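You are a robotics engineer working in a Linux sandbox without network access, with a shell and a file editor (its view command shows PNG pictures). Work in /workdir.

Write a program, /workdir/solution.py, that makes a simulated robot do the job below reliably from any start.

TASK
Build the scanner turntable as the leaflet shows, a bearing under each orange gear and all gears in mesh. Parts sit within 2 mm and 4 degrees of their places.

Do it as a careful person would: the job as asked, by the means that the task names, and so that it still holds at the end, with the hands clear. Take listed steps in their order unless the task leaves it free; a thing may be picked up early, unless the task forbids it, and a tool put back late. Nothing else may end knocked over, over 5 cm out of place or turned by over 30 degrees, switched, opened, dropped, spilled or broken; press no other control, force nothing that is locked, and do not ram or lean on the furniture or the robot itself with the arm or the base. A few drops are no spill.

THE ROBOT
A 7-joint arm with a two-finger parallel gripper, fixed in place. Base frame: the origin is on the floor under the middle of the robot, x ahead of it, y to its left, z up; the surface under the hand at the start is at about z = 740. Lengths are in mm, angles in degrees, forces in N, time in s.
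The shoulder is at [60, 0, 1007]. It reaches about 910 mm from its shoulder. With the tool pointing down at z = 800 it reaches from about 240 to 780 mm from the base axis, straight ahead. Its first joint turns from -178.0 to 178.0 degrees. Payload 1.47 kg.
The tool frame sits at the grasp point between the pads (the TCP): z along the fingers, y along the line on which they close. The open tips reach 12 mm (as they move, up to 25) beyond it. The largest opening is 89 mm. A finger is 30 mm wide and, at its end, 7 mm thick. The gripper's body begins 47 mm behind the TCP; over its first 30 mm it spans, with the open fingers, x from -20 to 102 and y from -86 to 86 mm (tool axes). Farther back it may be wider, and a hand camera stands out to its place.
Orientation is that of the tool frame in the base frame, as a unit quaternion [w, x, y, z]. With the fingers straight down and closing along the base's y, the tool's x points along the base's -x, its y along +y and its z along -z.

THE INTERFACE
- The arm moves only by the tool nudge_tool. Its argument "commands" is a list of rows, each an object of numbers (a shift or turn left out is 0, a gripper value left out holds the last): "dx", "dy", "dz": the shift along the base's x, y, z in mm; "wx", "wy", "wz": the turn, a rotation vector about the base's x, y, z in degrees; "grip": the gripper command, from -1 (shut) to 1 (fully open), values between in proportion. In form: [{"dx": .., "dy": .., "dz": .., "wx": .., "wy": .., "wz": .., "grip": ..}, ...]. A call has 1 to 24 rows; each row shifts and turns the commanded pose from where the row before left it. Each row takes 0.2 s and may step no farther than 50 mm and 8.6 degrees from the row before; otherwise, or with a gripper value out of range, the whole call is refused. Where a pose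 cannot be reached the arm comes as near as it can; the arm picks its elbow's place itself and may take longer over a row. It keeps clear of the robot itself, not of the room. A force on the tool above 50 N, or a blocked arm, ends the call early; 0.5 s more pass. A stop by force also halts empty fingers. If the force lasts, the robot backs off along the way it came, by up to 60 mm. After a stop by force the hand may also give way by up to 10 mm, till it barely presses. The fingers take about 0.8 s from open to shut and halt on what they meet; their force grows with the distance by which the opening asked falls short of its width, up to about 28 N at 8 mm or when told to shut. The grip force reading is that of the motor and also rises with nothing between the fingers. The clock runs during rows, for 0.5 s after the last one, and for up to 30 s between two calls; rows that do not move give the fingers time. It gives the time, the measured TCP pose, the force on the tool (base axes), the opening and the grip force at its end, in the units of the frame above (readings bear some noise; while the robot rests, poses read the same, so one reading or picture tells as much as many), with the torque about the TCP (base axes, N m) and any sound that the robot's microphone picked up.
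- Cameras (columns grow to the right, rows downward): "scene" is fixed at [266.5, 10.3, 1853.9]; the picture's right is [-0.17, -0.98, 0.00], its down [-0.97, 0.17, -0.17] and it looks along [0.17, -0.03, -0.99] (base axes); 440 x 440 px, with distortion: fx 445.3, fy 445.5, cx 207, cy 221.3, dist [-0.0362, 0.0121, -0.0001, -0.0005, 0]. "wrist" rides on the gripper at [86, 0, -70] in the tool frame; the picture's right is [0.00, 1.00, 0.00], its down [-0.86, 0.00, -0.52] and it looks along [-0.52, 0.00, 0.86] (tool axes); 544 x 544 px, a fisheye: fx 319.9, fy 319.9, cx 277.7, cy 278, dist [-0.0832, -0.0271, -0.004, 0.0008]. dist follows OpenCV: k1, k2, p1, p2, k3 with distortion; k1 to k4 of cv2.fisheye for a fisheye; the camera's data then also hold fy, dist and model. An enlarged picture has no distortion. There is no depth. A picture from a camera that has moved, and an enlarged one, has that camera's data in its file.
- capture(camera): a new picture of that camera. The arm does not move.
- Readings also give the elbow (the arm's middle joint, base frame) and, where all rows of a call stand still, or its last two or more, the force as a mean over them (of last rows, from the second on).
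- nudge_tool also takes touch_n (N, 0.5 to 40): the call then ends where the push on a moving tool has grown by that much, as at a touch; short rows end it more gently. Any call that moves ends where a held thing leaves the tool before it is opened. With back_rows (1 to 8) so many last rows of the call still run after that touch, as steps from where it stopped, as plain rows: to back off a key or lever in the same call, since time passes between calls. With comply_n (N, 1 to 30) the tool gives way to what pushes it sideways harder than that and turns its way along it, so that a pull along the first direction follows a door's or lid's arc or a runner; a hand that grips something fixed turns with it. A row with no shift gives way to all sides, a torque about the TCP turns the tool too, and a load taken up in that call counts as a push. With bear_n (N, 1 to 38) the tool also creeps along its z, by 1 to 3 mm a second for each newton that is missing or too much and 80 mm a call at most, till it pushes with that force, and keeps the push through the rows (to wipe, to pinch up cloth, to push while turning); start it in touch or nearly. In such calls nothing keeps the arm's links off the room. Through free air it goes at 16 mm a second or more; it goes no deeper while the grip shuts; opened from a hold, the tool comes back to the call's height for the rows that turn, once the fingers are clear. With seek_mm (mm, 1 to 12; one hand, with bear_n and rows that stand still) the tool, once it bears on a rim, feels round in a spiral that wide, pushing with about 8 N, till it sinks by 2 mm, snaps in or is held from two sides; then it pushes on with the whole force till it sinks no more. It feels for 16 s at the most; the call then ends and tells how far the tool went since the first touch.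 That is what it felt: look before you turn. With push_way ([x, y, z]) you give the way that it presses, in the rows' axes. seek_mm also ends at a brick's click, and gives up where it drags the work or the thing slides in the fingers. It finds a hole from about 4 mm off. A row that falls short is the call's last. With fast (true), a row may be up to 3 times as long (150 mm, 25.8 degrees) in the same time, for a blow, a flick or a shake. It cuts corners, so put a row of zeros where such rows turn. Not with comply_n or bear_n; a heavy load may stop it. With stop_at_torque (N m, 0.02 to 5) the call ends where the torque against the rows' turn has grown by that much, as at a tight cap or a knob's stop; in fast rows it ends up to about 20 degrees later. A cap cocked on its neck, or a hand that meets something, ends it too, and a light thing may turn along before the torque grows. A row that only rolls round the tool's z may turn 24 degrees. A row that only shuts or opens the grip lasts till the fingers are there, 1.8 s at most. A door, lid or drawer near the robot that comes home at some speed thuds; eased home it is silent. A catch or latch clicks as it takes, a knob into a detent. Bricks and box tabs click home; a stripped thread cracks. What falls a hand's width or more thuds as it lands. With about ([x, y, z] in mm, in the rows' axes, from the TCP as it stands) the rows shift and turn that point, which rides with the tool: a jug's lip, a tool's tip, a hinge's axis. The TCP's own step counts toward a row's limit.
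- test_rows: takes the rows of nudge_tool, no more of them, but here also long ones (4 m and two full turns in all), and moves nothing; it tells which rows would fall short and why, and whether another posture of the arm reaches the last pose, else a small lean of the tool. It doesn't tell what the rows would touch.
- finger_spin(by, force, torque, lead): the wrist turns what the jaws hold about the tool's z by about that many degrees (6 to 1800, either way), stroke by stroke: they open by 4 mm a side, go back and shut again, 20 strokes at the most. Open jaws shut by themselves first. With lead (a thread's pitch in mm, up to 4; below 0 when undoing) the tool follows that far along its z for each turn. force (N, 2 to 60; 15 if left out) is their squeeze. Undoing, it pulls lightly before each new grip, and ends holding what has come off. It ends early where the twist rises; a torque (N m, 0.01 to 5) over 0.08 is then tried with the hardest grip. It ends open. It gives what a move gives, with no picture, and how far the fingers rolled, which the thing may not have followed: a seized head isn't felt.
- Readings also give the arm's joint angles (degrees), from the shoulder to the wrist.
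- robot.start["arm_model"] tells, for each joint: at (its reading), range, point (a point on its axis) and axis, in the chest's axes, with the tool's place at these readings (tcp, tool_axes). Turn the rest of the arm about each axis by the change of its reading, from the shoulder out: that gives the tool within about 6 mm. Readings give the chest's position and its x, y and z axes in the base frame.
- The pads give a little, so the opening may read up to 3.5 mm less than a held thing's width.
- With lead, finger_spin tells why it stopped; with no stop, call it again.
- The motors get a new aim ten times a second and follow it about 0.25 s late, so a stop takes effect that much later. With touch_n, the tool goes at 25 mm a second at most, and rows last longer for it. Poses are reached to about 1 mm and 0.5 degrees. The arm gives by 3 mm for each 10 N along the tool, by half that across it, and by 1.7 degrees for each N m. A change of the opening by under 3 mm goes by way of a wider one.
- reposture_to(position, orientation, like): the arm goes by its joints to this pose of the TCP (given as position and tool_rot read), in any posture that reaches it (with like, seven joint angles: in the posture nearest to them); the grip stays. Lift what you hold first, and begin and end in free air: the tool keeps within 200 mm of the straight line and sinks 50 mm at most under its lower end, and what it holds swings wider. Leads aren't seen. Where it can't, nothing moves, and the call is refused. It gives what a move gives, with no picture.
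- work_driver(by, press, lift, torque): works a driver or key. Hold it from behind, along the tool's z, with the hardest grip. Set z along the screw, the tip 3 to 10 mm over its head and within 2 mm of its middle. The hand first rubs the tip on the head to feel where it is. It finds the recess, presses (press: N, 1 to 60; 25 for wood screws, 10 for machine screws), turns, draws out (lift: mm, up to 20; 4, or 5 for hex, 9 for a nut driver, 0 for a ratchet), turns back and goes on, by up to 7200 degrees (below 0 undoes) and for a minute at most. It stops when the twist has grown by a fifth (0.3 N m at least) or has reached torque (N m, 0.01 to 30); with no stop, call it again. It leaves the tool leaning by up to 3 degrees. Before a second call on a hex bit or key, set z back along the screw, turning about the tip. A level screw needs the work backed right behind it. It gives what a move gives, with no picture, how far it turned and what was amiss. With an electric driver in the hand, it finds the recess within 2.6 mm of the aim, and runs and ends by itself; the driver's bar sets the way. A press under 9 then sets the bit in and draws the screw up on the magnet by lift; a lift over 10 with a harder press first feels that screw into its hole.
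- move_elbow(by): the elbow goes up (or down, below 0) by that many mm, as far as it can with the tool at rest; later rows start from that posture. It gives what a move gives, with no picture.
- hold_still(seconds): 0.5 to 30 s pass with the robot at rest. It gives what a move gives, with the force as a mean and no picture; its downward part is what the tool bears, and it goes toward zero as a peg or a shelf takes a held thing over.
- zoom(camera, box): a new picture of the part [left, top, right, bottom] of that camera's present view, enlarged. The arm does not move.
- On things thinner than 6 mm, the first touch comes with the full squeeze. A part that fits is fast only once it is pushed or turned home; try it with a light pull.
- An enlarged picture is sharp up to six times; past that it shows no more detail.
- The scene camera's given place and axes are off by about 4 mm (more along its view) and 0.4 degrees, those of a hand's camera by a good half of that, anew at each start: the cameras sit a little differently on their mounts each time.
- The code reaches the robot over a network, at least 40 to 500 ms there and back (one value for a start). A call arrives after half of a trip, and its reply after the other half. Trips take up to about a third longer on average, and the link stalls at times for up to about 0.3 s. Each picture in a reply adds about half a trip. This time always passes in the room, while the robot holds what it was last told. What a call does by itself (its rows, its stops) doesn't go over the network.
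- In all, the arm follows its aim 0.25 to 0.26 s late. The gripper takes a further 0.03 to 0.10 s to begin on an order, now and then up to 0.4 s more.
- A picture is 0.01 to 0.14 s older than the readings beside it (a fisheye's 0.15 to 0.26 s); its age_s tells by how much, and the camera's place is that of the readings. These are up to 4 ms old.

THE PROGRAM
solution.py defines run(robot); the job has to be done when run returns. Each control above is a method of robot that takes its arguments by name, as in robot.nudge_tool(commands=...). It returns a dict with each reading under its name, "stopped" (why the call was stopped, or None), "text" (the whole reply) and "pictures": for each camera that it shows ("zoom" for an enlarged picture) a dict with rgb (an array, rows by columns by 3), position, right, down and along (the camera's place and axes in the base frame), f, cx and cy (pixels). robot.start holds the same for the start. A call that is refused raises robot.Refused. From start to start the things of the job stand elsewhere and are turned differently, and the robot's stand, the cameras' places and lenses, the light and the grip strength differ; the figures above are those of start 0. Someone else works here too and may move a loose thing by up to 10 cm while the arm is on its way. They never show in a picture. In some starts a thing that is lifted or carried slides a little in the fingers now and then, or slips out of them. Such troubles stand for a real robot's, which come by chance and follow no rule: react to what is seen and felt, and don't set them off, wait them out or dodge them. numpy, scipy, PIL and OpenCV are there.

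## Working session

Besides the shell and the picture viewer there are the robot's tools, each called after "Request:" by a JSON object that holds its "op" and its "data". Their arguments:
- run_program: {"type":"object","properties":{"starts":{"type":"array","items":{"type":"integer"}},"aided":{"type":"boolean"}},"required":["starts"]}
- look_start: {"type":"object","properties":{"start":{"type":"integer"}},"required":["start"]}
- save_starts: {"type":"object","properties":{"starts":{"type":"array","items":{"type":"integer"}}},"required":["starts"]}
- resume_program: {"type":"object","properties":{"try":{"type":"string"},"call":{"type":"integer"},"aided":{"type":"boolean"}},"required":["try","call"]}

Start 0 reads:
t: 0.0
position: [415.2, 204.4, 1063.4]
tool_rot: [0.0, 0.0, 1.0, 0.0]
ft_force: [0.3, 0.3, 0.1]
moment: [-0.01, -0.01, 0.02]
width: 88.7
grasp_force: 0.0
joint angles: [65.4, -16.0, -30.7, 115.1, -8.3, 78.8, -142.8]
elbow: [68.8, -45.1, 1303.1]
chest position: [0.0, 0.0, 1007.0]
chest axes: [[1.0, 0.0004, 0.0], [-0.0004, 1.0, 0.0], [0.0, 0.0, 1.0]]
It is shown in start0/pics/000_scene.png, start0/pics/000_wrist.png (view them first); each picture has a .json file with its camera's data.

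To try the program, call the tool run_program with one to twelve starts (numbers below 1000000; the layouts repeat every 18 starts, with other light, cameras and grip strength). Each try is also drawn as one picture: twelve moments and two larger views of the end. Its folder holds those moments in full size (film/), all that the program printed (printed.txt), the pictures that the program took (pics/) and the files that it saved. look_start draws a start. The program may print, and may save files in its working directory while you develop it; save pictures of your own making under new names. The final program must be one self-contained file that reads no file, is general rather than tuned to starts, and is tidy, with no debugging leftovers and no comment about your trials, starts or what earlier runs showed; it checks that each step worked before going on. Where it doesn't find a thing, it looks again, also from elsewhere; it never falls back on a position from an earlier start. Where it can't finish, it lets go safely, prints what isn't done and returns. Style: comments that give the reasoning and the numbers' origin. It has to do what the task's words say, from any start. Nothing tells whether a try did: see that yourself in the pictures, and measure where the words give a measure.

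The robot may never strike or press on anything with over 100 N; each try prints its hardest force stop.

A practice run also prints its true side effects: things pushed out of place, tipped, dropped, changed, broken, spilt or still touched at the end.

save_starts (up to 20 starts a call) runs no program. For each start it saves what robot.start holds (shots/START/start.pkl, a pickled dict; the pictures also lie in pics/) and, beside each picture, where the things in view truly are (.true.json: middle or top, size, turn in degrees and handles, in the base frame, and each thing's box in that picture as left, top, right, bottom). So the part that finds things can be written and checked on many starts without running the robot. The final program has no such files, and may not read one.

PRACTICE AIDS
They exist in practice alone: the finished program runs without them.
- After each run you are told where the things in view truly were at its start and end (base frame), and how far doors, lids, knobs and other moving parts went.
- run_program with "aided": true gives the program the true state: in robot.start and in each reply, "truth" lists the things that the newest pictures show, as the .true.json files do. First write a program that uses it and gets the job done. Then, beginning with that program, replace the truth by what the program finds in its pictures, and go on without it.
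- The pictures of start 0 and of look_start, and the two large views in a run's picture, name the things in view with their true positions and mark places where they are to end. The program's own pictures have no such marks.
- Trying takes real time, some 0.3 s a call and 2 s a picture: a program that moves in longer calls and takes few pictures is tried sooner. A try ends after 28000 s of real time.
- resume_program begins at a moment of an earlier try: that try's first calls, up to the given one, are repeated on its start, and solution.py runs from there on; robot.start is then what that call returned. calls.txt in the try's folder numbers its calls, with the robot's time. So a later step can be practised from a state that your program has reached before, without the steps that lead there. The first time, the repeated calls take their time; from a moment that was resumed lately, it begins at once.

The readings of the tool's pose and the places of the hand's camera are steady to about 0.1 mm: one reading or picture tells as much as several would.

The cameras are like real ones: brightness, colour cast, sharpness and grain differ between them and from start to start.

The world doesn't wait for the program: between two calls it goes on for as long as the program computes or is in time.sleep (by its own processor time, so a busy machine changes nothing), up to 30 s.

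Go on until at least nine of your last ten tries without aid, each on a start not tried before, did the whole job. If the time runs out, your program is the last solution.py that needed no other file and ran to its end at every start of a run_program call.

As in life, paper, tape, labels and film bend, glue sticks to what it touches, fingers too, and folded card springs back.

```bash
cd /workdir; ls -laR . | head -50; cat start0/pics/*.json; nproc; python3 -c "import cv2,scipy,numpy;print(cv2.__version__,scipy.__version__,numpy.__version__)"
```

```text
.:
total 16
drwxr-xr-x  4 agent agent 4096 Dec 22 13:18 .
drwxr-xr-x 22 root  root  4096 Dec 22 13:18 ..
drwxr-xr-x  2 agent agent 4096 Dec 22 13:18 pics
drwxr-xr-x  3 agent agent 4096 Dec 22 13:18 start0

./pics:
total 8
drwxr-xr-x 2 agent agent 4096 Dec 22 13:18 .
drwxr-xr-x 4 agent agent 4096 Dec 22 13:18 ..

./start0:
total 12
drwxr-xr-x 3 agent agent 4096 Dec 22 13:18 .
drwxr-xr-x 4 agent agent 4096 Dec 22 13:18 ..
drwxr-xr-x 2 agent agent 4096 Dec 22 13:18 pics

./start0/pics:
total 628
drwxr-xr-x 2 agent agent   4096 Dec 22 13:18 .
drwxr-xr-x 3 agent agent   4096 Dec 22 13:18 ..
-rw-r--r-- 1 agent agent    276 Jan  1  1970 000_scene.json
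-rw-r--r-- 1 agent agent 254690 Jan  1  1970 000_scene.png
-rw-r--r-- 1 agent agent    271 Jan  1  1970 000_wrist.json
-rw-r--r-- 1 agent agent 366178 Jan  1  1970 000_wrist.png
{"position": [266.5, 10.3, 1853.9], "right": [-0.1733, -0.9849, 0.0], "down": [-0.9708, 0.1708, -0.1683], "along": [0.1657, -0.0292, -0.9857], "f": 445.3, "cx": 207.0, "cy": 221.3, "fy": 445.5, "dist": [-0.0362, 0.0121, -0.0001, -0.0005, 0], "model": "radial", "age_s": 0.065}{"position": [330.5, 204.9, 1134.2], "right": [-0.0002, 1.0, -0.001], "down": [0.8549, 0.0006, 0.5187], "along": [0.5187, -0.0008, -0.8549], "f": 319.9, "cx": 277.7, "cy": 278.0, "fy": 319.9, "dist": [-0.0832, -0.0271, -0.004, 0.0008], "model": "fisheye", "age_s": 0.219}2
4.12.0 1.16.1 2.3.5
```

View /workdir/start0/pics/000_scene.png

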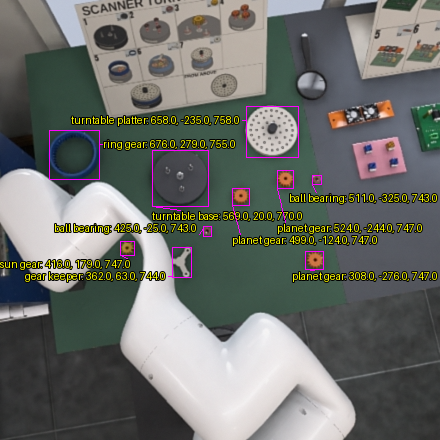

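View /workdir/start0/pics/000_wrist.png

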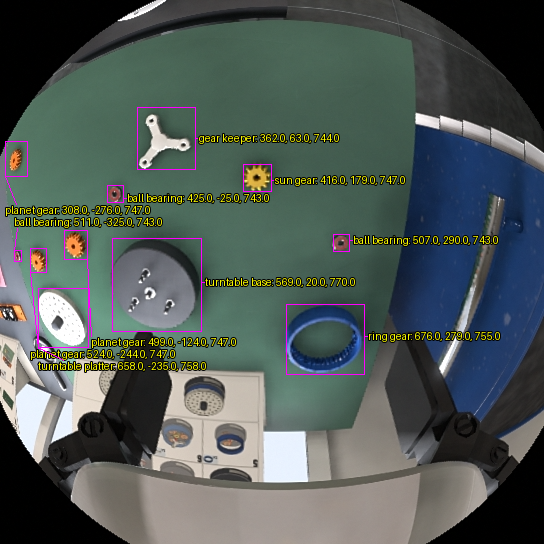

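Request:
{"op": "save_starts", "data": {"starts": [0,1,2,3,4,5,6,7,8,9,10,11,12,13,14,15,16,17]}}

```text
shots/0: start.pkl, pics/000_scene.true.json, pics/000_wrist.true.json
shots/1: start.pkl, pics/000_scene.true.json, pics/000_wrist.true.json
shots/2: start.pkl, pics/000_scene.true.json, pics/000_wrist.true.json
shots/3: start.pkl, pics/000_scene.true.json, pics/000_wrist.true.json
shots/4: start.pkl, pics/000_scene.true.json, pics/000_wrist.true.json
shots/5: start.pkl, pics/000_scene.true.json, pics/000_wrist.true.json
shots/6: start.pkl, pics/000_scene.true.json, pics/000_wrist.true.json
shots/7: start.pkl, pics/000_scene.true.json, pics/000_wrist.true.json
shots/8: start.pkl, pics/000_scene.true.json, pics/000_wrist.true.json
shots/9: start.pkl, pics/000_scene.true.json, pics/000_wrist.true.json
shots/10: start.pkl, pics/000_scene.true.json, pics/000_wrist.true.json
shots/11: start.pkl, pics/000_scene.true.json, pics/000_wrist.true.json
shots/12: start.pkl, pics/000_scene.true.json, pics/000_wrist.true.json
shots/13: start.pkl, pics/000_scene.true.json, pics/000_wrist.true.json
shots/14: start.pkl, pics/000_scene.true.json, pics/000_wrist.true.json
shots/15: start.pkl, pics/000_scene.true.json, pics/000_wrist.true.json
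shots/16: start.pkl, pics/000_scene.true.json, pics/000_wrist.true.json
shots/17: start.pkl, pics/000_scene.true.json, pics/000_wrist.true.json
```

```bash
cd /workdir; cat > solution.py <<'E'
def run(robot):
    s=robot.start
    for k,v in s.items():
        if k!='pictures': print(k,v)
    for b in ([60,0,280,130],[80,0,180,60],[170,0,270,60],[90,45,190,115],[170,35,270,115],[140,140,220,220],[235,95,310,170],[40,120,110,190],[160,215,230,285]):
        r=robot.zoom(camera='scene',box=b)
        print(r['text']); print({k:(v if k!='rgb' else v.shape) for k,v in r['pictures']['zoom'].items()})
E
```

```text
(no output)
```

Request:
{"op": "run_program", "data": {"starts": [0], "aided": true}}

```text
start 0: the program ran to its end; ended at 3 s after 9 calls; force stops 0; side effects: none; picture: runs/002_start0/film.png
truly, at the start (base frame, mm): turntable base middle [569.0, 20.0, 770.0], turned 88.0 degrees; ball bearing middle [507.0, 290.0, 743.0], turned 14.0 degrees; planet gear middle [308.0, -276.0, 747.0], turned -132.0 degrees; ball bearing middle [511.0, -325.0, 743.0], turned 72.0 degrees; planet gear middle [524.0, -244.0, 747.0], turned 104.0 degrees; ball bearing middle [425.0, -25.0, 743.0], turned -30.0 degrees; planet gear middle [499.0, -124.0, 747.0], turned 174.0 degrees; sun gear middle [416.0, 179.0, 747.0], turned 13.0 degrees; ring gear middle [676.0, 279.0, 755.0], turned 176.0 degrees; gear keeper middle [362.0, 63.0, 744.0], turned -13.0 degrees; turntable platter middle [658.0, -235.0, 758.0], turned 20.0 degrees
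truly, at the end (base frame, mm): turntable base middle [569.0, 20.0, 770.0], turned 88.0 degrees; ball bearing middle [507.0, 290.0, 743.0], turned 14.0 degrees; planet gear middle [308.0, -276.0, 747.0], turned -132.0 degrees; ball bearing middle [511.0, -325.0, 743.0], turned 72.0 degrees; planet gear middle [524.0, -244.0, 747.0], turned 104.0 degrees; ball bearing middle [425.0, -25.0, 743.0], turned -30.0 degrees; planet gear middle [499.0, -124.0, 747.0], turned 174.0 degrees; sun gear middle [416.0, 179.0, 747.0], turned 13.0 degrees; ring gear middle [676.0, 279.0, 755.0], turned 176.0 degrees; gear keeper middle [362.0, 63.0, 744.0], turned -13.0 degrees; turntable platter middle [658.0, -235.0, 758.0], turned 20.0 degrees
': 881.2, 'cx': 293.9, 'cy': 472.0, 'age_s': 0.062, 'rgb': (440, 440, 3)}
4.35 times; it has an f, cx and cy of its own
{'position': array([ 266.5,   10.3, 1853.9]), 'right': array([-0.1733, -0.9849,  0.    ]), 'down': array([-0.9708,  0.1708, -0.1683]), 'along': array([ 0.1657, -0.0292, -0.9857]), 'f': 1935.5, 'cx': 557.5, 'cy': 1036.9, 'age_s': 0.059, 'rgb': (440, 440, 3)}
4.36 times; it has an f, cx and cy of its own
{'position': array([ 266.5,   10.3, 1853.9]), 'right': array([-0.1733, -0.9849,  0.    ]), 'down': array([-0.9708,  0.1708, -0.1683]), 'along': array([ 0.1657, -0.0292, -0.9857]), 'f': 1942.1, 'cx': 162.4, 'cy': 1040.5, 'age_s': 0.057, 'rgb': (440, 440, 3)}
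4.37 times; it has an f, cx and cy of its own
{'position': array([ 266.5,   10.3, 1853.9]), 'right': array([-0.1733, -0.9849,  0.    ]), 'down': array([-0.9708,  0.1708, -0.1683]), 'along': array([ 0.1657, -0.0292, -0.9857]), 'f': 1943.8, 'cx': 514.3, 'cy': 839.5, 'age_s': 0.084, 'rgb': (440, 440, 3)}
4.37 times; it has an f, cx and cy of its own
{'position': array([ 266.5,   10.3, 1853.9]), 'right': array([-0.1733, -0.9849,  0.    ]), 'down': array([-0.9708,  0.1708, -0.1683]), 'along': array([ 0.1657, -0.0292, -0.9857]), 'f': 1947.2, 'cx': 162.4, 'cy': 862.7, 'age_s': 0.092, 'rgb': (440, 440, 3)}
5.49 times; it has an f, cx and cy of its own
{'position': array([ 266.5,   10.3, 1853.9]), 'right': array([-0.1733, -0.9849,  0.    ]), 'down': array([-0.9708,  0.1708, -0.1683]), 'along': array([ 0.1657, -0.0292, -0.9857]), 'f': 2444.9, 'cx': 368.2, 'cy': 447.0, 'age_s': 0.09, 'rgb': (440, 440, 3)}
5.82 times; it has an f, cx and cy of its own
{'position': array([ 266.5,   10.3, 1853.9]), 'right': array([-0.1733, -0.9849,  0.    ]), 'down': array([-0.9708,  0.1708, -0.1683]), 'along': array([ 0.1657, -0.0292, -0.9857]), 'f': 2593.3, 'cx': -163.2, 'cy': 738.7, 'age_s': 0.107, 'rgb': (440, 440, 3)}
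6.21 times; it has an f, cx and cy of its own
{'position': array([ 266.5,   10.3, 1853.9]), 'right': array([-0.1733, -0.9849,  0.    ]), 'down': array([-0.9708,  0.1708, -0.1683]), 'along': array([ 0.1657, -0.0292, -0.9857]), 'f': 2767.4, 'cx': 1043.8, 'cy': 633.6, 'age_s': 0.058, 'rgb': (440, 440, 3)}
6.28 times; it has an f, cx and cy of its own
{'position': array([ 266.5,   10.3, 1853.9]), 'right': array([-0.1733, -0.9849,  0.    ]), 'down': array([-0.9708,  0.1708, -0.1683]), 'along': array([ 0.1657, -0.0292, -0.9857]), 'f': 2798.1, 'cx': 295.4, 'cy': 39.5, 'age_s': 0.056, 'rgb': (440, 440, 3)}
```

```bash
cd /workdir; ls -R runs/002_start0 | head -60; head -c 9000 runs/002_start0/printed.txt; echo; cat shots/0/pics/000_scene.true.json; cat runs/002_start0/calls.txt
```

```text
runs/002_start0:
calls.txt
film
film.png
pics
printed.txt
solution.py

runs/002_start0/film:
00_0s.png
01_0s.png
02_0s.png
03_0s.png
04_0s.png
05_0s.png
06_3s.png
07_3s.png
08_3s.png
09_3s.png
10_3s.png
11_3s.png

runs/002_start0/pics:
000_scene.json
000_scene.png
000_wrist.json
000_wrist.png
001_zoom.json
001_zoom.png
002_zoom.json
002_zoom.png
003_zoom.json
003_zoom.png
004_zoom.json
004_zoom.png
005_zoom.json
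005_zoom.png
006_zoom.json
006_zoom.png
007_zoom.json
007_zoom.png
008_zoom.json
008_zoom.png
009_zoom.json
009_zoom.png
stopped None
text t: 0.0
position: [415.2, 204.4, 1063.4]
tool_rot: [0.0, 0.0, 1.0, 0.0]
ft_force: [0.3, 0.3, 0.1]
moment: [-0.01, -0.01, 0.02]
width: 88.7
grasp_force: 0.0
joint angles: [65.4, -16.0, -30.7, 115.1, -8.3, 78.8, -142.8]
elbow: [68.8, -45.1, 1303.1]
chest position: [0.0, 0.0, 1007.0]
chest axes: [[1.0, 0.0004, 0.0], [-0.0004, 1.0, 0.0], [0.0, 0.0, 1.0]]
t 0.0
position [415.2, 204.4, 1063.4]
tool_rot [0.0, 0.0, 1.0, 0.0]
ft_force [0.3, 0.3, 0.1]
moment [-0.01, -0.01, 0.02]
width 88.7
grasp_force 0.0
joint angles [65.4, -16.0, -30.7, 115.1, -8.3, 78.8, -142.8]
elbow [68.8, -45.1, 1303.1]
chest position [0.0, 0.0, 1007.0]
chest axes [[1.0, 0.0004, 0.0], [-0.0004, 1.0, 0.0], [0.0, 0.0, 1.0]]
truth [{'name': 'turntable base', 'centre': [569.0, 20.0, 770.0], 'size': [140.0, 140.0, 60.0], 'yaw': 88.0, 'tilt': 0, 'foot_top_z': [740.0, 800.0]}, {'name': 'ball bearing', 'centre': [507.0, 290.0, 743.0], 'size': [22.0, 22.0, 7.0], 'yaw': 14.0, 'tilt': 0, 'foot_top_z': [740.0, 747.0]}, {'name': 'planet gear', 'centre': [308.0, -276.0, 747.0], 'size': [42.0, 42.0, 14.0], 'yaw': -132.0, 'tilt': 0, 'foot_top_z': [740.0, 754.0]}, {'name': 'ball bearing', 'centre': [511.0, -325.0, 743.0], 'size': [22.0, 22.0, 7.0], 'yaw': 72.0, 'tilt': 0, 'foot_top_z': [740.0, 747.0]}, {'name': 'planet gear', 'centre': [524.0, -244.0, 747.0], 'size': [42.0, 42.0, 14.0], 'yaw': 104.0, 'tilt': 0, 'foot_top_z': [740.0, 754.0]}, {'name': 'ball bearing', 'centre': [425.0, -25.0, 743.0], 'size': [22.0, 22.0, 7.0], 'yaw': -30.0, 'tilt': 0, 'foot_top_z': [740.0, 747.0]}, {'name': 'planet gear', 'centre': [499.0, -124.0, 747.0], 'size': [42.0, 42.0, 14.0], 'yaw': 174.0, 'tilt': 0,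 'foot_top_z': [740.0, 754.0]}, {'name': 'sun gear', 'centre': [416.0, 179.0, 747.0], 'size': [34.0, 34.0, 14.0], 'yaw': 13.0, 'tilt': 0, 'foot_top_z': [740.0, 754.0]}, {'name': 'ring gear', 'centre': [676.0, 279.0, 755.0], 'size': [122.0, 122.0, 30.0], 'yaw': 176.0, 'tilt': 0, 'foot_top_z': [740.0, 770.0]}, {'name': 'gear keeper', 'centre': [362.0, 63.0, 744.0], 'size': [74.0, 66.0, 9.0], 'yaw': -13.0, 'tilt': 0, 'foot_top_z': [740.0, 749.0]}, {'name': 'turntable platter', 'centre': [658.0, -235.0, 758.0], 'size': [134.0, 134.0, 36.0], 'yaw': 20.0, 'tilt': 0, 'foot_top_z': [740.0, 776.0]}]
arm_model {'at': [65.36, -16.03, -30.73, 115.14, -8.27, 78.85, -142.8], 'range': [[-175.0, 175.0], [-116.0, 118.0], [-175.0, 175.0], [-3.0, 181.0], [-175.0, 175.0], [-95.0, 178.0], [-175.0, 175.0]], 'point': [[60.0, 0.0, 0.0], [60.0, 0.0, 0.0], [26.3, -73.5, 281.6], [68.7, -45.3, 294.1], [354.9, 158.1, 303.1], [354.9, 158.1, 303.1], [415.4, 204.1, 206.1]], 'axis': [[0.0, 0.0, 1.0], [-0.909, 0.4169, 0.0], [-0.1151, -0.251, 0.9611], [-0.5766, 0.8048, 0.1411], [0.7812, 0.5936, -0.1934], [-0.605, 0.7962, 0.0], [0.0, 0.0, -1.0]], 'slides': [False, False, False, False, False, False, False], 'tcp': [415.4, 204.1, 56.3], 'tool_axes': [[-1.0, -0.0005, 0.0], [-0.0005, 1.0, 0.0], [0.0, 0.0, -1.0]]}
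1.98 times; it has an f, cx and cy of its own
{'position': array([ 266.5,   10.3, 1853.9]), 'right': array([-0.1733, -0.9849,  0.    ]), 'down': array([-0.9708,  0.1708, -0.1683]), 'along': array([ 0.1657, -0.0292, -0.9857]), 'f': 881.2, 'cx': 293.9, 'cy': 472.0, 'age_s': 0.062, 'rgb': (440, 440, 3)}
4.35 times; it has an f, cx and cy of its own
{'position': array([ 266.5,   10.3, 1853.9]), 'right': array([-0.1733, -0.9849,  0.    ]), 'down': array([-0.9708,  0.1708, -0.1683]), 'along': array([ 0.1657, -0.0292, -0.9857]), 'f': 1935.5, 'cx': 557.5, 'cy': 1036.9, 'age_s': 0.059, 'rgb': (440, 440, 3)}
4.36 times; it has an f, cx and cy of its own
{'position': array([ 266.5,   10.3, 1853.9]), 'right': array([-0.1733, -0.9849,  0.    ]), 'down': array([-0.9708,  0.1708, -0.1683]), 'along': array([ 0.1657, -0.0292, -0.9857]), 'f': 1942.1, 'cx': 162.4, 'cy': 1040.5, 'age_s': 0.057, 'rgb': (440, 440, 3)}
4.37 times; it has an f, cx and cy of its own
{'position': array([ 266.5,   10.3, 1853.9]), 'right': array([-0.1733, -0.9849,  0.    ]), 'down': array([-0.9708,  0.1708, -0.1683]), 'along': array([ 0.1657, -0.0292, -0.9857]), 'f': 1943.8, 'cx': 514.3, 'cy': 839.5, 'age_s': 0.084, 'rgb': (440, 440, 3)}
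4.37 times; it has an f, cx and cy of its own
{'position': array([ 266.5,   10.3, 1853.9]), 'right': array([-0.1733, -0.9849,  0.    ]), 'down': array([-0.9708,  0.1708, -0.1683]), 'along': array([ 0.1657, -0.0292, -0.9857]), 'f': 1947.2, 'cx': 162.4, 'cy': 862.7, 'age_s': 0.092, 'rgb': (440, 440, 3)}
5.49 times; it has an f, cx and cy of its own
{'position': array([ 266.5,   10.3, 1853.9]), 'right': array([-0.1733, -0.9849,  0.    ]), 'down': array([-0.9708,  0.1708, -0.1683]), 'along': array([ 0.1657, -0.0292, -0.9857]), 'f': 2444.9, 'cx': 368.2, 'cy': 447.0, 'age_s': 0.09, 'rgb': (440, 440, 3)}
5.82 times; it has an f, cx and cy of its own
{'position': array([ 266.5,   10.3, 1853.9]), 'right': array([-0.1733, -0.9849,  0.    ]), 'down': array([-0.9708,  0.1708, -0.1683]), 'along': array([ 0.1657, -0.0292, -0.9857]), 'f': 2593.3, 'cx': -163.2, 'cy': 738.7, 'age_s': 0.107, 'rgb': (440, 440, 3)}
6.21 times; it has an f, cx and cy of its own
{'position': array([ 266.5,   10.3, 1853.9]), 'right': array([-0.1733, -0.9849,  0.    ]), 'down': array([-0.9708,  0.1708, -0.1683]), 'along': array([ 0.1657, -0.0292, -0.9857]), 'f': 2767.4, 'cx': 1043.8, 'cy': 633.6, 'age_s': 0.058, 'rgb': (440, 440, 3)}
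6.28 times; it has an f, cx and cy of its own
{'position': array([ 266.5,   10.3, 1853.9]), 'right': array([-0.1733, -0.9849,  0.    ]), 'down': array([-0.9708,  0.1708, -0.1683]), 'along': array([ 0.1657, -0.0292, -0.9857]), 'f': 2798.1, 'cx': 295.4, 'cy': 39.5, 'age_s': 0.056, 'rgb': (440, 440, 3)}

{"time_s": 0.0, "things": [{"name": "turntable base", "centre": [569.0, 20.0, 770.0], "size": [140.0, 140.0, 60.0], "yaw": 88.0, "tilt": 0, "foot_top_z": [740.0, 800.0], "box": [152, 150, 208, 206]}, {"name": "ball bearing", "centre": [507.0, 290.0, 743.0], "size": [22.0, 22.0, 7.0], "yaw": 14.0, "tilt": 0, "foot_top_z": [740.0, 747.0]}, {"name": "planet gear", "centre": [308.0, -276.0, 747.0], "size": [42.0, 42.0, 14.0], "yaw": -132.0, "tilt": 0, "foot_top_z": [740.0, 754.0], "box": [305, 251, 323, 269]}, {"name": "ball bearing", "centre": [511.0, -325.0, 743.0], "size": [22.0, 22.0, 7.0], "yaw": 72.0, "tilt": 0, "foot_top_z": [740.0, 747.0], "box": [312, 175, 321, 184]}, {"name": "planet gear", "centre": [524.0, -244.0, 747.0], "size": [42.0, 42.0, 14.0], "yaw": 104.0, "tilt": 0, "foot_top_z": [740.0, 754.0], "box": [277, 170, 293, 188]}, {"name": "ball bearing", "centre": [425.0, -25.0, 743.0], "size": [22.0, 22.0, 7.0], "yaw": -30.0, "tilt": 0, "foot_top_z": [740.0, 747.0], "box": [203, 226, 211, 236]}, {"name": "planet gear", "centre": [499.0, -124.0, 747.0], "size": [42.0, 42.0, 14.0], "yaw": 174.0, "tilt": 0, "foot_top_z": [740.0, 754.0], "box": [232, 188, 249, 205]}, {"name": "sun gear", "centre": [416.0, 179.0, 747.0], "size": [34.0, 34.0, 14.0], "yaw": 13.0, "tilt": 0, "foot_top_z": [740.0, 754.0], "box": [120, 241, 134, 255]}, {"name": "ring gear", "centre": [676.0, 279.0, 755.0], "size": [122.0, 122.0, 30.0], "yaw": 176.0, "tilt": 0, "foot_top_z": [740.0, 770.0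], "box": [49, 130, 99, 179]}, {"name": "gear keeper", "centre": [362.0, 63.0, 744.0], "size": [74.0, 66.0, 9.0], "yaw": -13.0, "tilt": 0, "foot_top_z": [740.0, 749.0], "box": [172, 247, 191, 277]}, {"name": "turntable platter", "centre": [658.0, -235.0, 758.0], "size": [134.0, 134.0, 36.0], "yaw": 20.0, "tilt": 0, "foot_top_z": [740.0, 776.0], "box": [246, 106, 298, 157]}]}1 0.1 s zoom
2 0.5 s zoom
3 0.8 s zoom
4 1.1 s zoom
5 1.5 s zoom
6 1.8 s zoom
7 2.2 s zoom
8 2.5 s zoom
9 2.9 s zoom
```

```bash
cd /workdir; mkdir -p tools view; cat > tools/mont.py <<'E'
import sys,cv2,numpy as np
def mont(files,out,cols=3,size=None):
    ims=[cv2.imread(f) if isinstance(f,str) else f for f in files]
    if size is None: size=ims[0].shape[0]
    ims=[cv2.resize(i,(size,size),interpolation=cv2.INTER_CUBIC if size>i.shape[0] else cv2.INTER_AREA) for i in ims]
    for i,f in zip(ims,files):
        if isinstance(f,str): cv2.putText(i,'/'.join(f.split('/')[-3:])[-28:],(3,12),0,0.4,(0,255,255),1)
    while len(ims)%cols: ims.append(np.zeros_like(ims[0]))
    cv2.imwrite(out,np.vstack([np.hstack(ims[i:i+cols]) for i in range(0,len(ims),cols)]))
if __name__=='__main__':
    mont(sys.argv[4:],sys.argv[1],int(sys.argv[2]),int(sys.argv[3]))
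E
python3 tools/mont.py view/a.png 3 600 runs/002_start0/pics/00[1-9]_zoom.png
python3 tools/mont.py view/b.png 4 440 shots/{0,1,2,3,4,5,6,7,8,9,10,11}/pics/000_scene.png;python3 tools/mont.py view/c.png 3 440 shots/{12,13,14,15,16,17}/pics/000_scene.png
```

```text
(no output)
```

View /workdir/view/a.png

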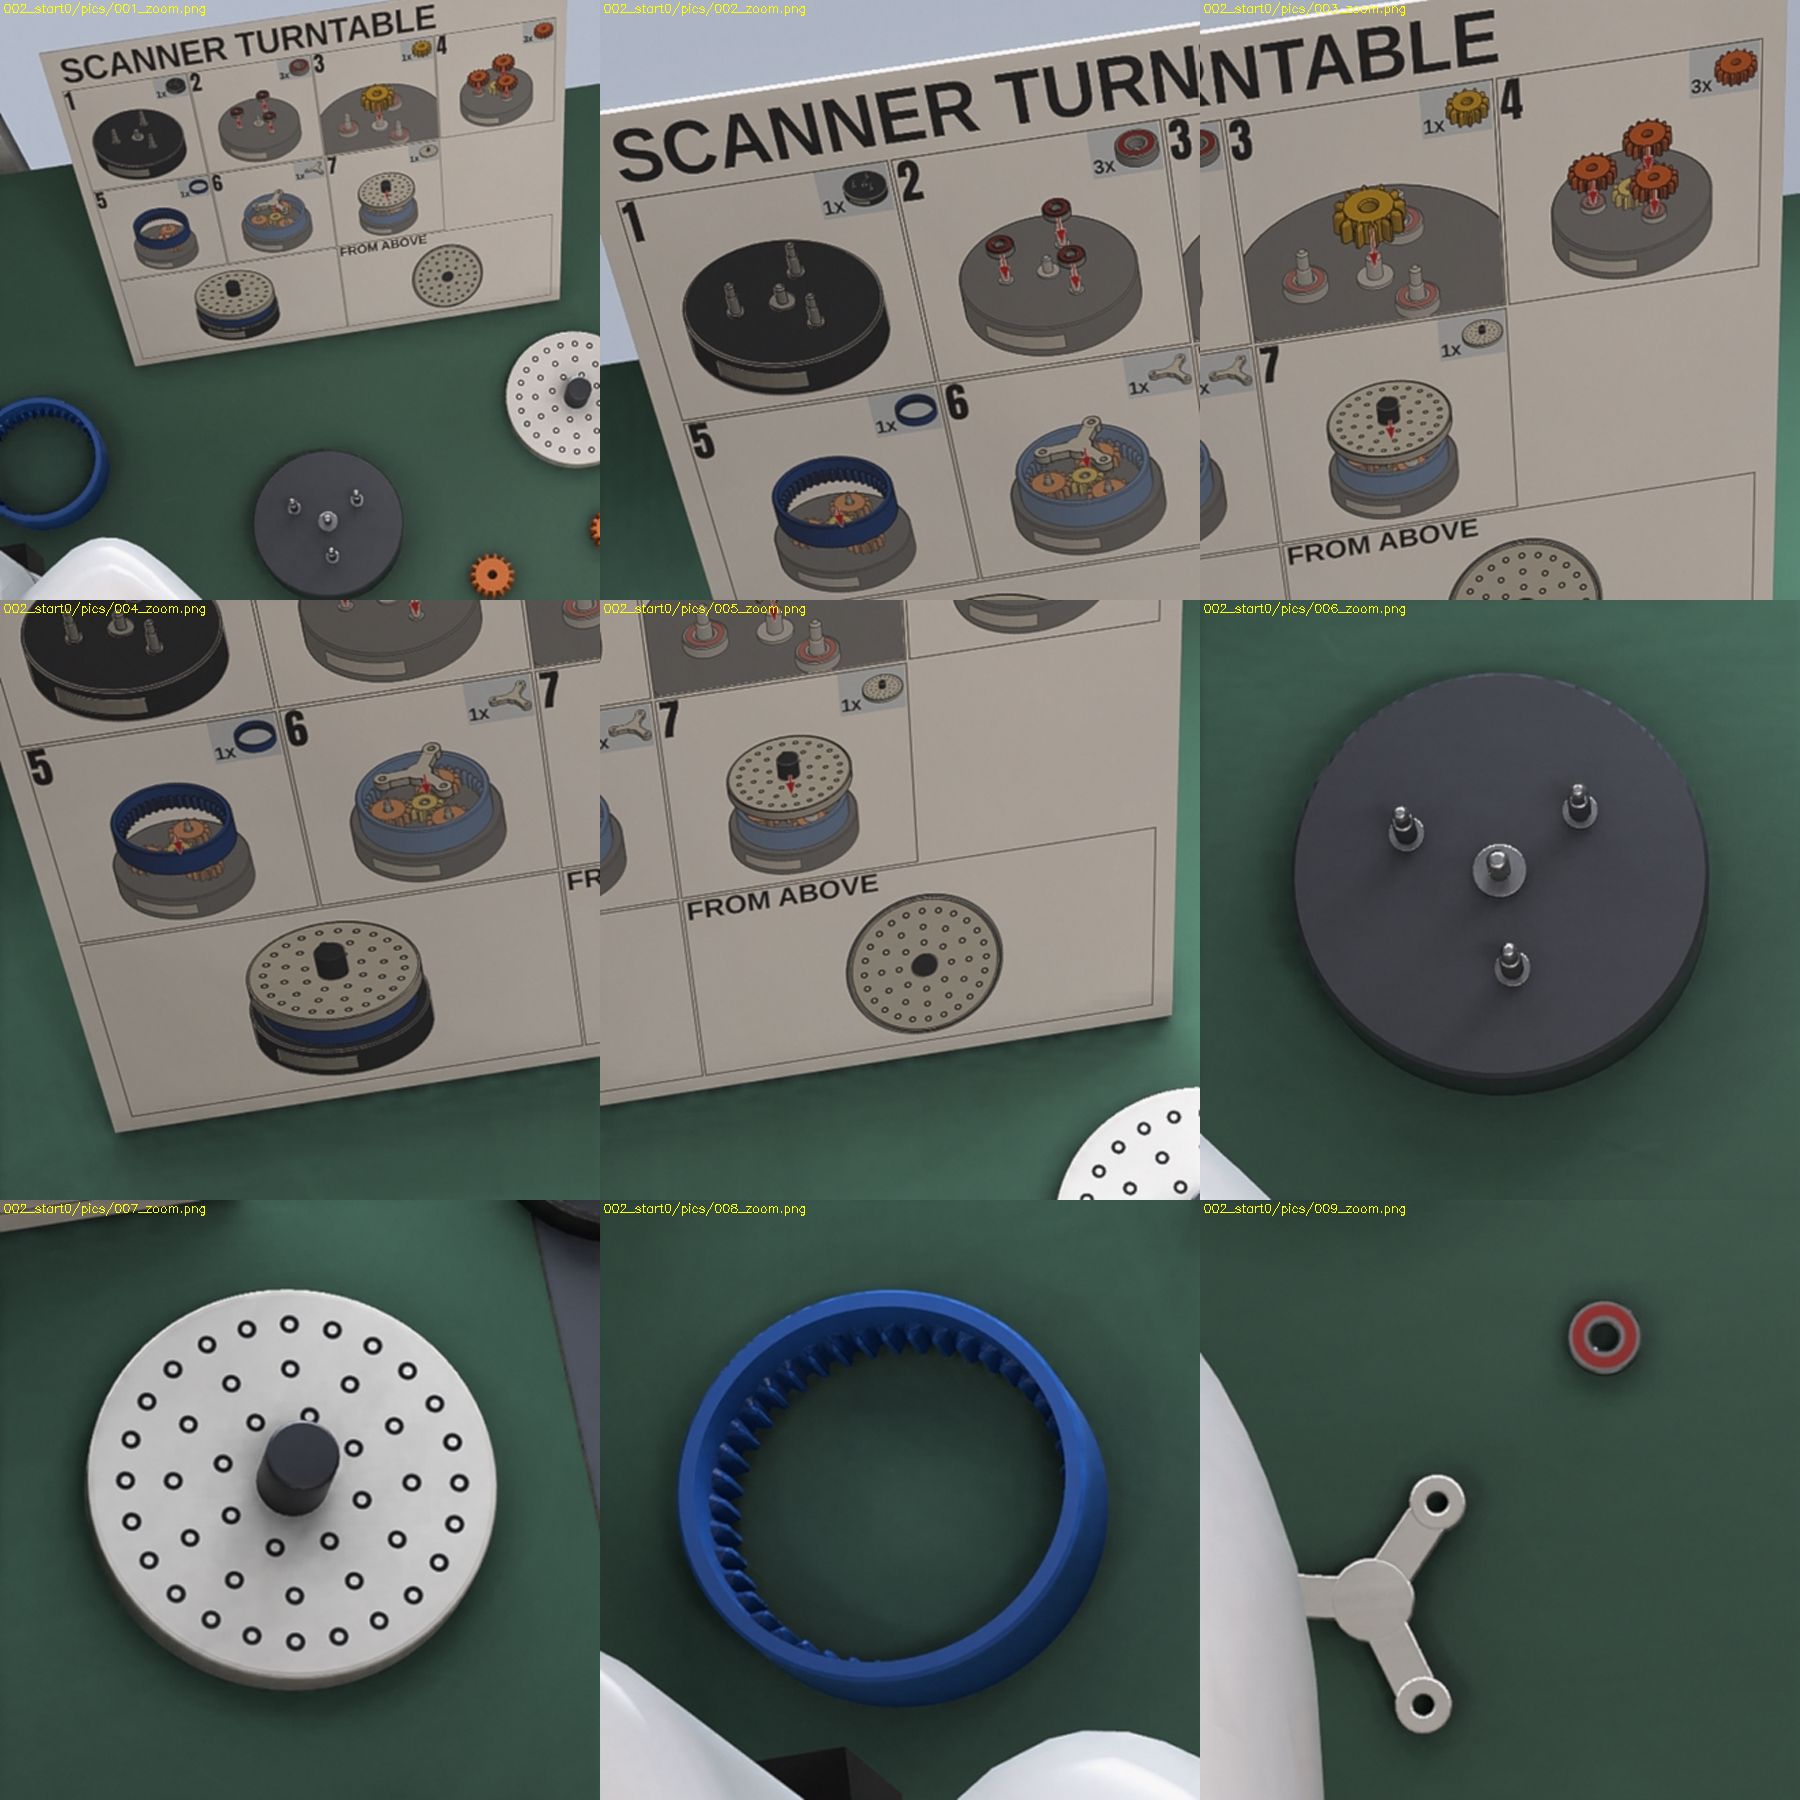

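View /workdir/view/b.png

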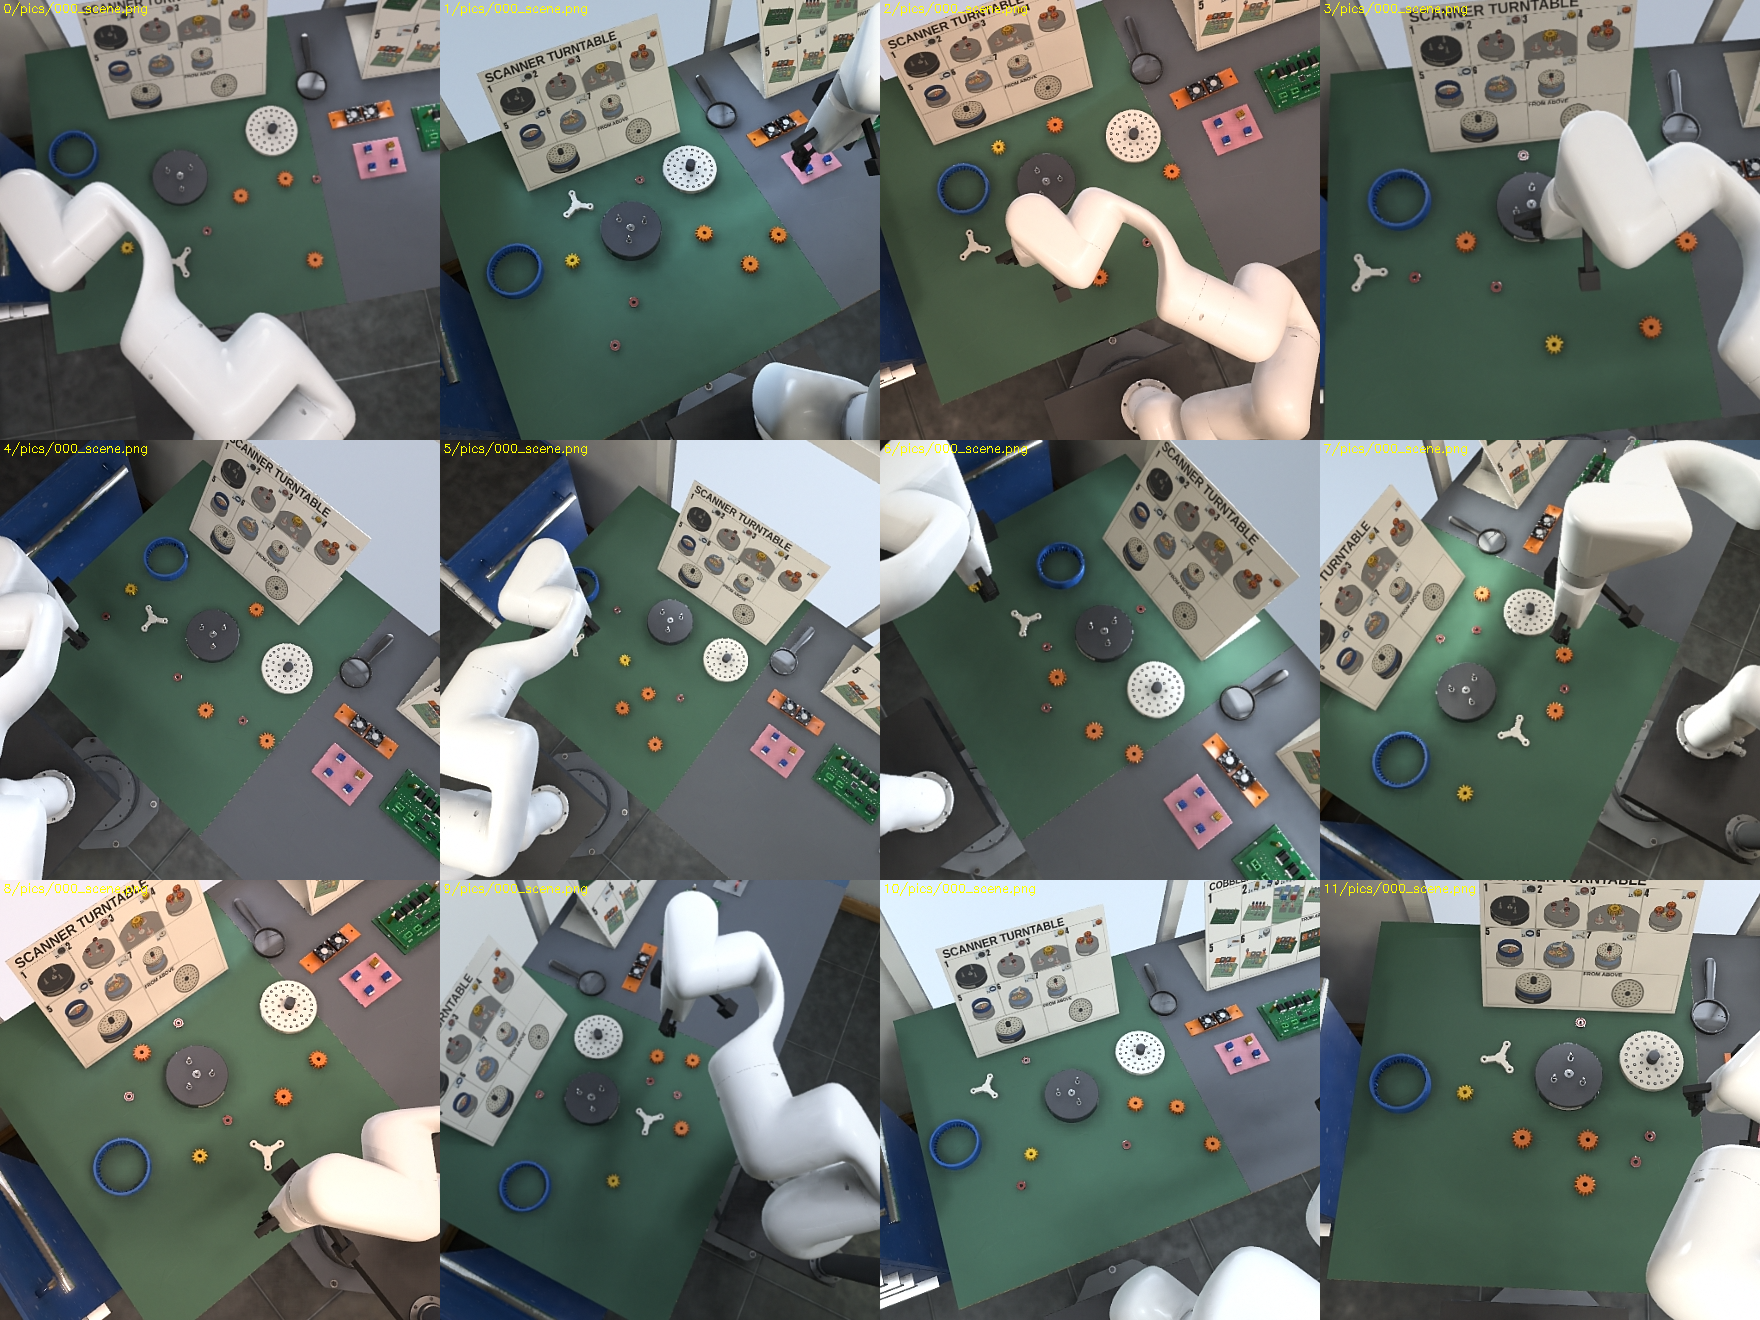

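View /workdir/runs/002_start0/film.png

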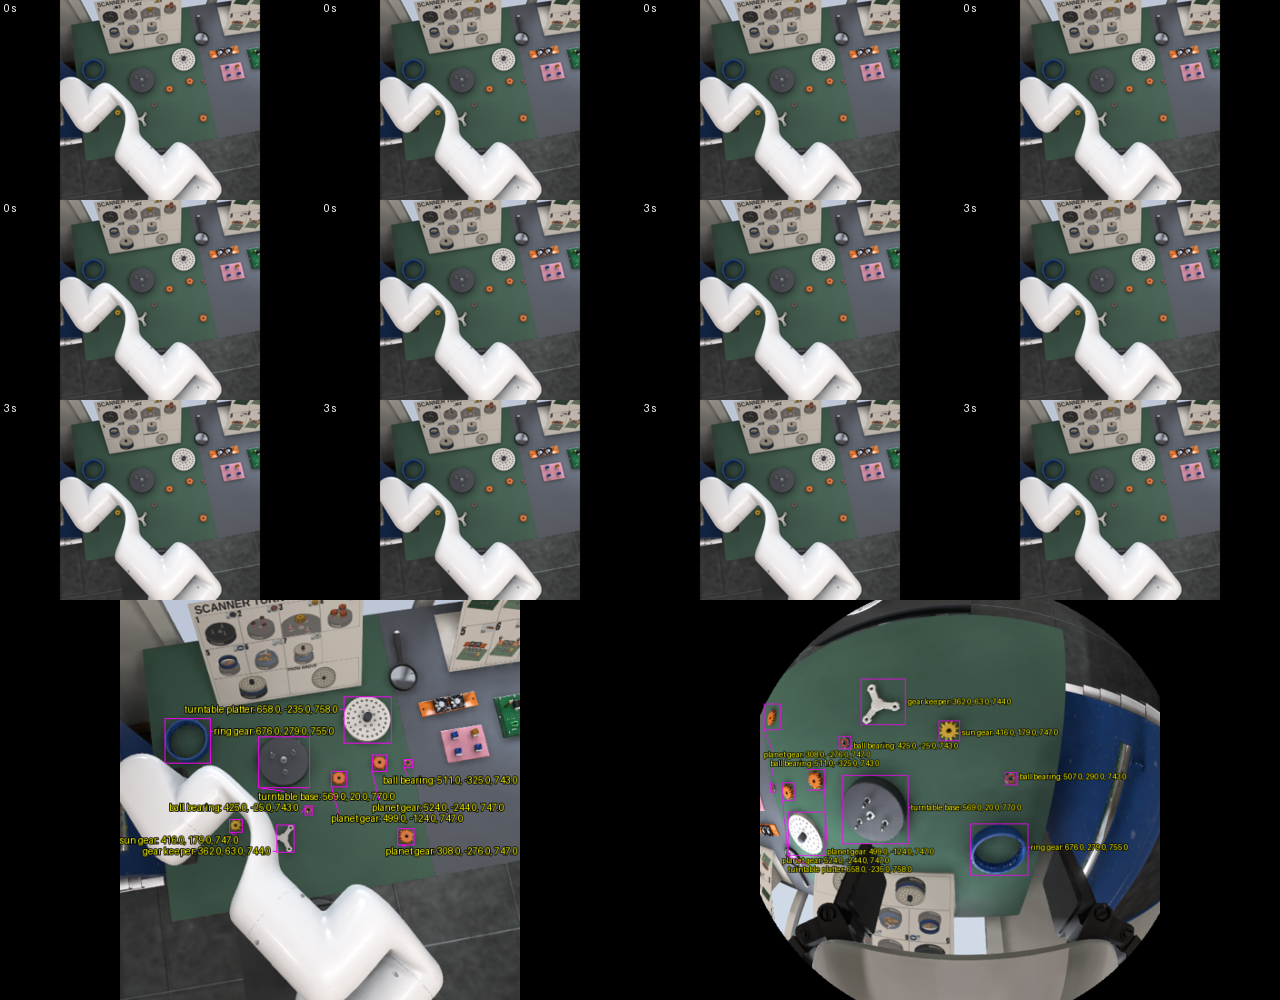

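```bash
cd /workdir; cat > tools/lay.py <<'E'
import pickle,json,numpy as np
for s in range(18):
    d=pickle.load(open(f'shots/{s}/start.pkl','rb'))
    T={}
    for c in ('scene','wrist'):
        for t in json.load(open(f'shots/{s}/pics/000_{c}.true.json'))['things']:
            T[(t['name'],tuple(t['centre']))]=t
    sc=d['pictures']['scene'];w=d['pictures']['wrist']
    print(s,d['position'],d['tool_rot'],d['joint angles'],d['chest position'],'scene',sc['position'],sc['f'],sc['rgb'].shape,'w',w['f'],w['cx'],w['cy'],w['rgb'].shape,np.round(np.array(w['position'])-d['position'],1),w['along'])
    print('   ',' | '.join(f"{t['name'].split()[0 if 'gear' in t['name'].split()[1] else 1][:4]} {t['centre'][0]:.0f},{t['centre'][1]:.0f} r{np.hypot(t['centre'][0]-60,t['centre'][1]):.0f}" +(f" y{t['yaw']:.0f} z{t['foot_top_z']}" if 'base' in t['name'] else '') for t in T.values()))
    if s: 
        print('   ',set((t['name'],tuple(t['size'])) for t in T.values())-S)
    else: S=set((t['name'],tuple(t['size'])) for t in T.values())
E
python3 tools/lay.py
```

```text
0 [415.2, 204.4, 1063.4] [0.0, 0.0, 1.0, 0.0] [65.4, -16.0, -30.7, 115.1, -8.3, 78.8, -142.8] [0.0, 0.0, 1007.0] scene [ 266.5   10.3 1853.9] 445.3 (440, 440, 3) w 319.9 277.7 278.0 (544, 544, 3) [-84.7   0.5  70.8] [ 5.187e-01 -8.000e-04 -8.549e-01]
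    base 569,20 r509 y88 z[740.0, 800.0] | bear 507,290 r533 | plan 308,-276 r371 | bear 511,-325 r556 | plan 524,-244 r524 | bear 425,-25 r366 | plan 499,-124 r456 | sun 416,179 r398 | ring 676,279 r676 | keep 362,63 r309 | plat 658,-235 r643
1 [414.2, -206.7, 1076.4] [0.0, 0.0, 1.0, 0.0] [-39.6, -13.5, 8.2, 113.1, 1.9, 80.3, 148.0] [-0.2, -0.2, 1007.1] scene [ 138.   265.9 1745.7] 464.7 (440, 440, 3) w 319.9 277.7 278.0 (544, 544, 3) [-86.5   0.4  70.5] [ 5.160e-01  4.000e-04 -8.566e-01]
    base 563,99 r513 y178 z[740.0, 800.0] | bear 343,243 r373 | plan 484,-52 r427 | bear 684,17 r624 | plan 370,-107 r328 | bear 410,167 r388 | plan 403,-205 r400 | sun 558,250 r557 | ring 591,374 r649 | keep 697,186 r664 | plat 656,-108 r606 | driv 516,-369 r587 | driv 564,-370 r625 | driv 518,-428 r627 | pad 540,-400 r625 | driv 563,-430 r662
    {('stepper driver', (15.0, 20.0, 23.0)), ('antistatic pad', (124.0, 96.0, 5.0))}
2 [434.2, 80.5, 1059.1] [0.0, 0.0, 1.0, 0.0] [86.6, -40.2, -53.8, 118.7, -31.4, 88.2, -138.6] [0.0, 0.1, 1007.0] scene [ 256.7   71.5 2125. ] 590.1 (440, 440, 3) w 319.9 277.7 278.0 (544, 544, 3) [-85.5  -0.7  70.7] [ 5.185e-01 -1.000e-04 -8.550e-01]
    base 630,26 r571 y-72 z[740.0, 800.0] | bear 467,49 r410 | plan 374,-7 r314 | bear 409,-143 r377 | plan 762,-47 r704 | bear 474,-167 r446 | plan 546,-266 r554 | sun 761,102 r708 | ring 691,216 r667 | keep 563,242 r558 | plat 665,-215 r642
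    set()
3 [488.1, 25.2, 1023.4] [0.0, 0.0, 1.0, -0.001] [88.6, -36.9, -67.1, 115.8, -34.0, 82.1, -148.3] [-0.0, 0.1, 1007.0] scene [ 268.5  121.1 1751.5] 528.8 (440, 440, 3) w 319.9 277.7 278.0 (544, 544, 3) [-86.    0.6  70.6] [ 5.174e-01 -5.000e-04 -8.557e-01]Traceback (most recent call last):
  File "/workdir/tools/lay.py", line 10, in <module>
    print('   ',' | '.join(f"{t['name'].split()[0 if 'gear' in t['name'].split()[1] else 1][:4]} {t['centre'][0]:.0f},{t['centre'][1]:.0f} r{np.hypot(t['centre'][0]-60,t['centre'][1]):.0f}" +(f" y{t['yaw']:.0f} z{t['foot_top_z']}" if 'base' in t['name'] else '') for t in T.values()))
                ~~~~~~~~~~^^^^^^^^^^^^^^^^^^^^^^^^^^^^^^^^^^^^^^^^^^^^^^^^^^^^^^^^^^^^^^^^^^^^^^^^^^^^^^^^^^^^^^^^^^^^^^^^^^^^^^^^^^^^^^^^^^^^^^^^^^^^^^^^^^^^^^^^^^^^^^^^^^^^^^^^^^^^^^^^^^^^^^^^^^^^^^^^^^^^^^^^^^^^^^^^^^^^^^^^^^^^^^^^^^^^^^^^^^^^^^^^^^^^^^^^^^^^^^^^^^^^^^^^^^^^^^^^^
  File "/workdir/tools/lay.py", line 10, in <genexpr>
    print('   ',' | '.join(f"{t['name'].split()[0 if 'gear' in t['name'].split()[1] else 1][:4]} {t['centre'][0]:.0f},{t['centre'][1]:.0f} r{np.hypot(t['centre'][0]-60,t['centre'][1]):.0f}" +(f" y{t['yaw']:.0f} z{t['foot_top_z']}" if 'base' in t['name'] else '') for t in T.values()))
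                                                               ~~~~~~~~~~~~~~~~~^^^
IndexError: list index out of range
```

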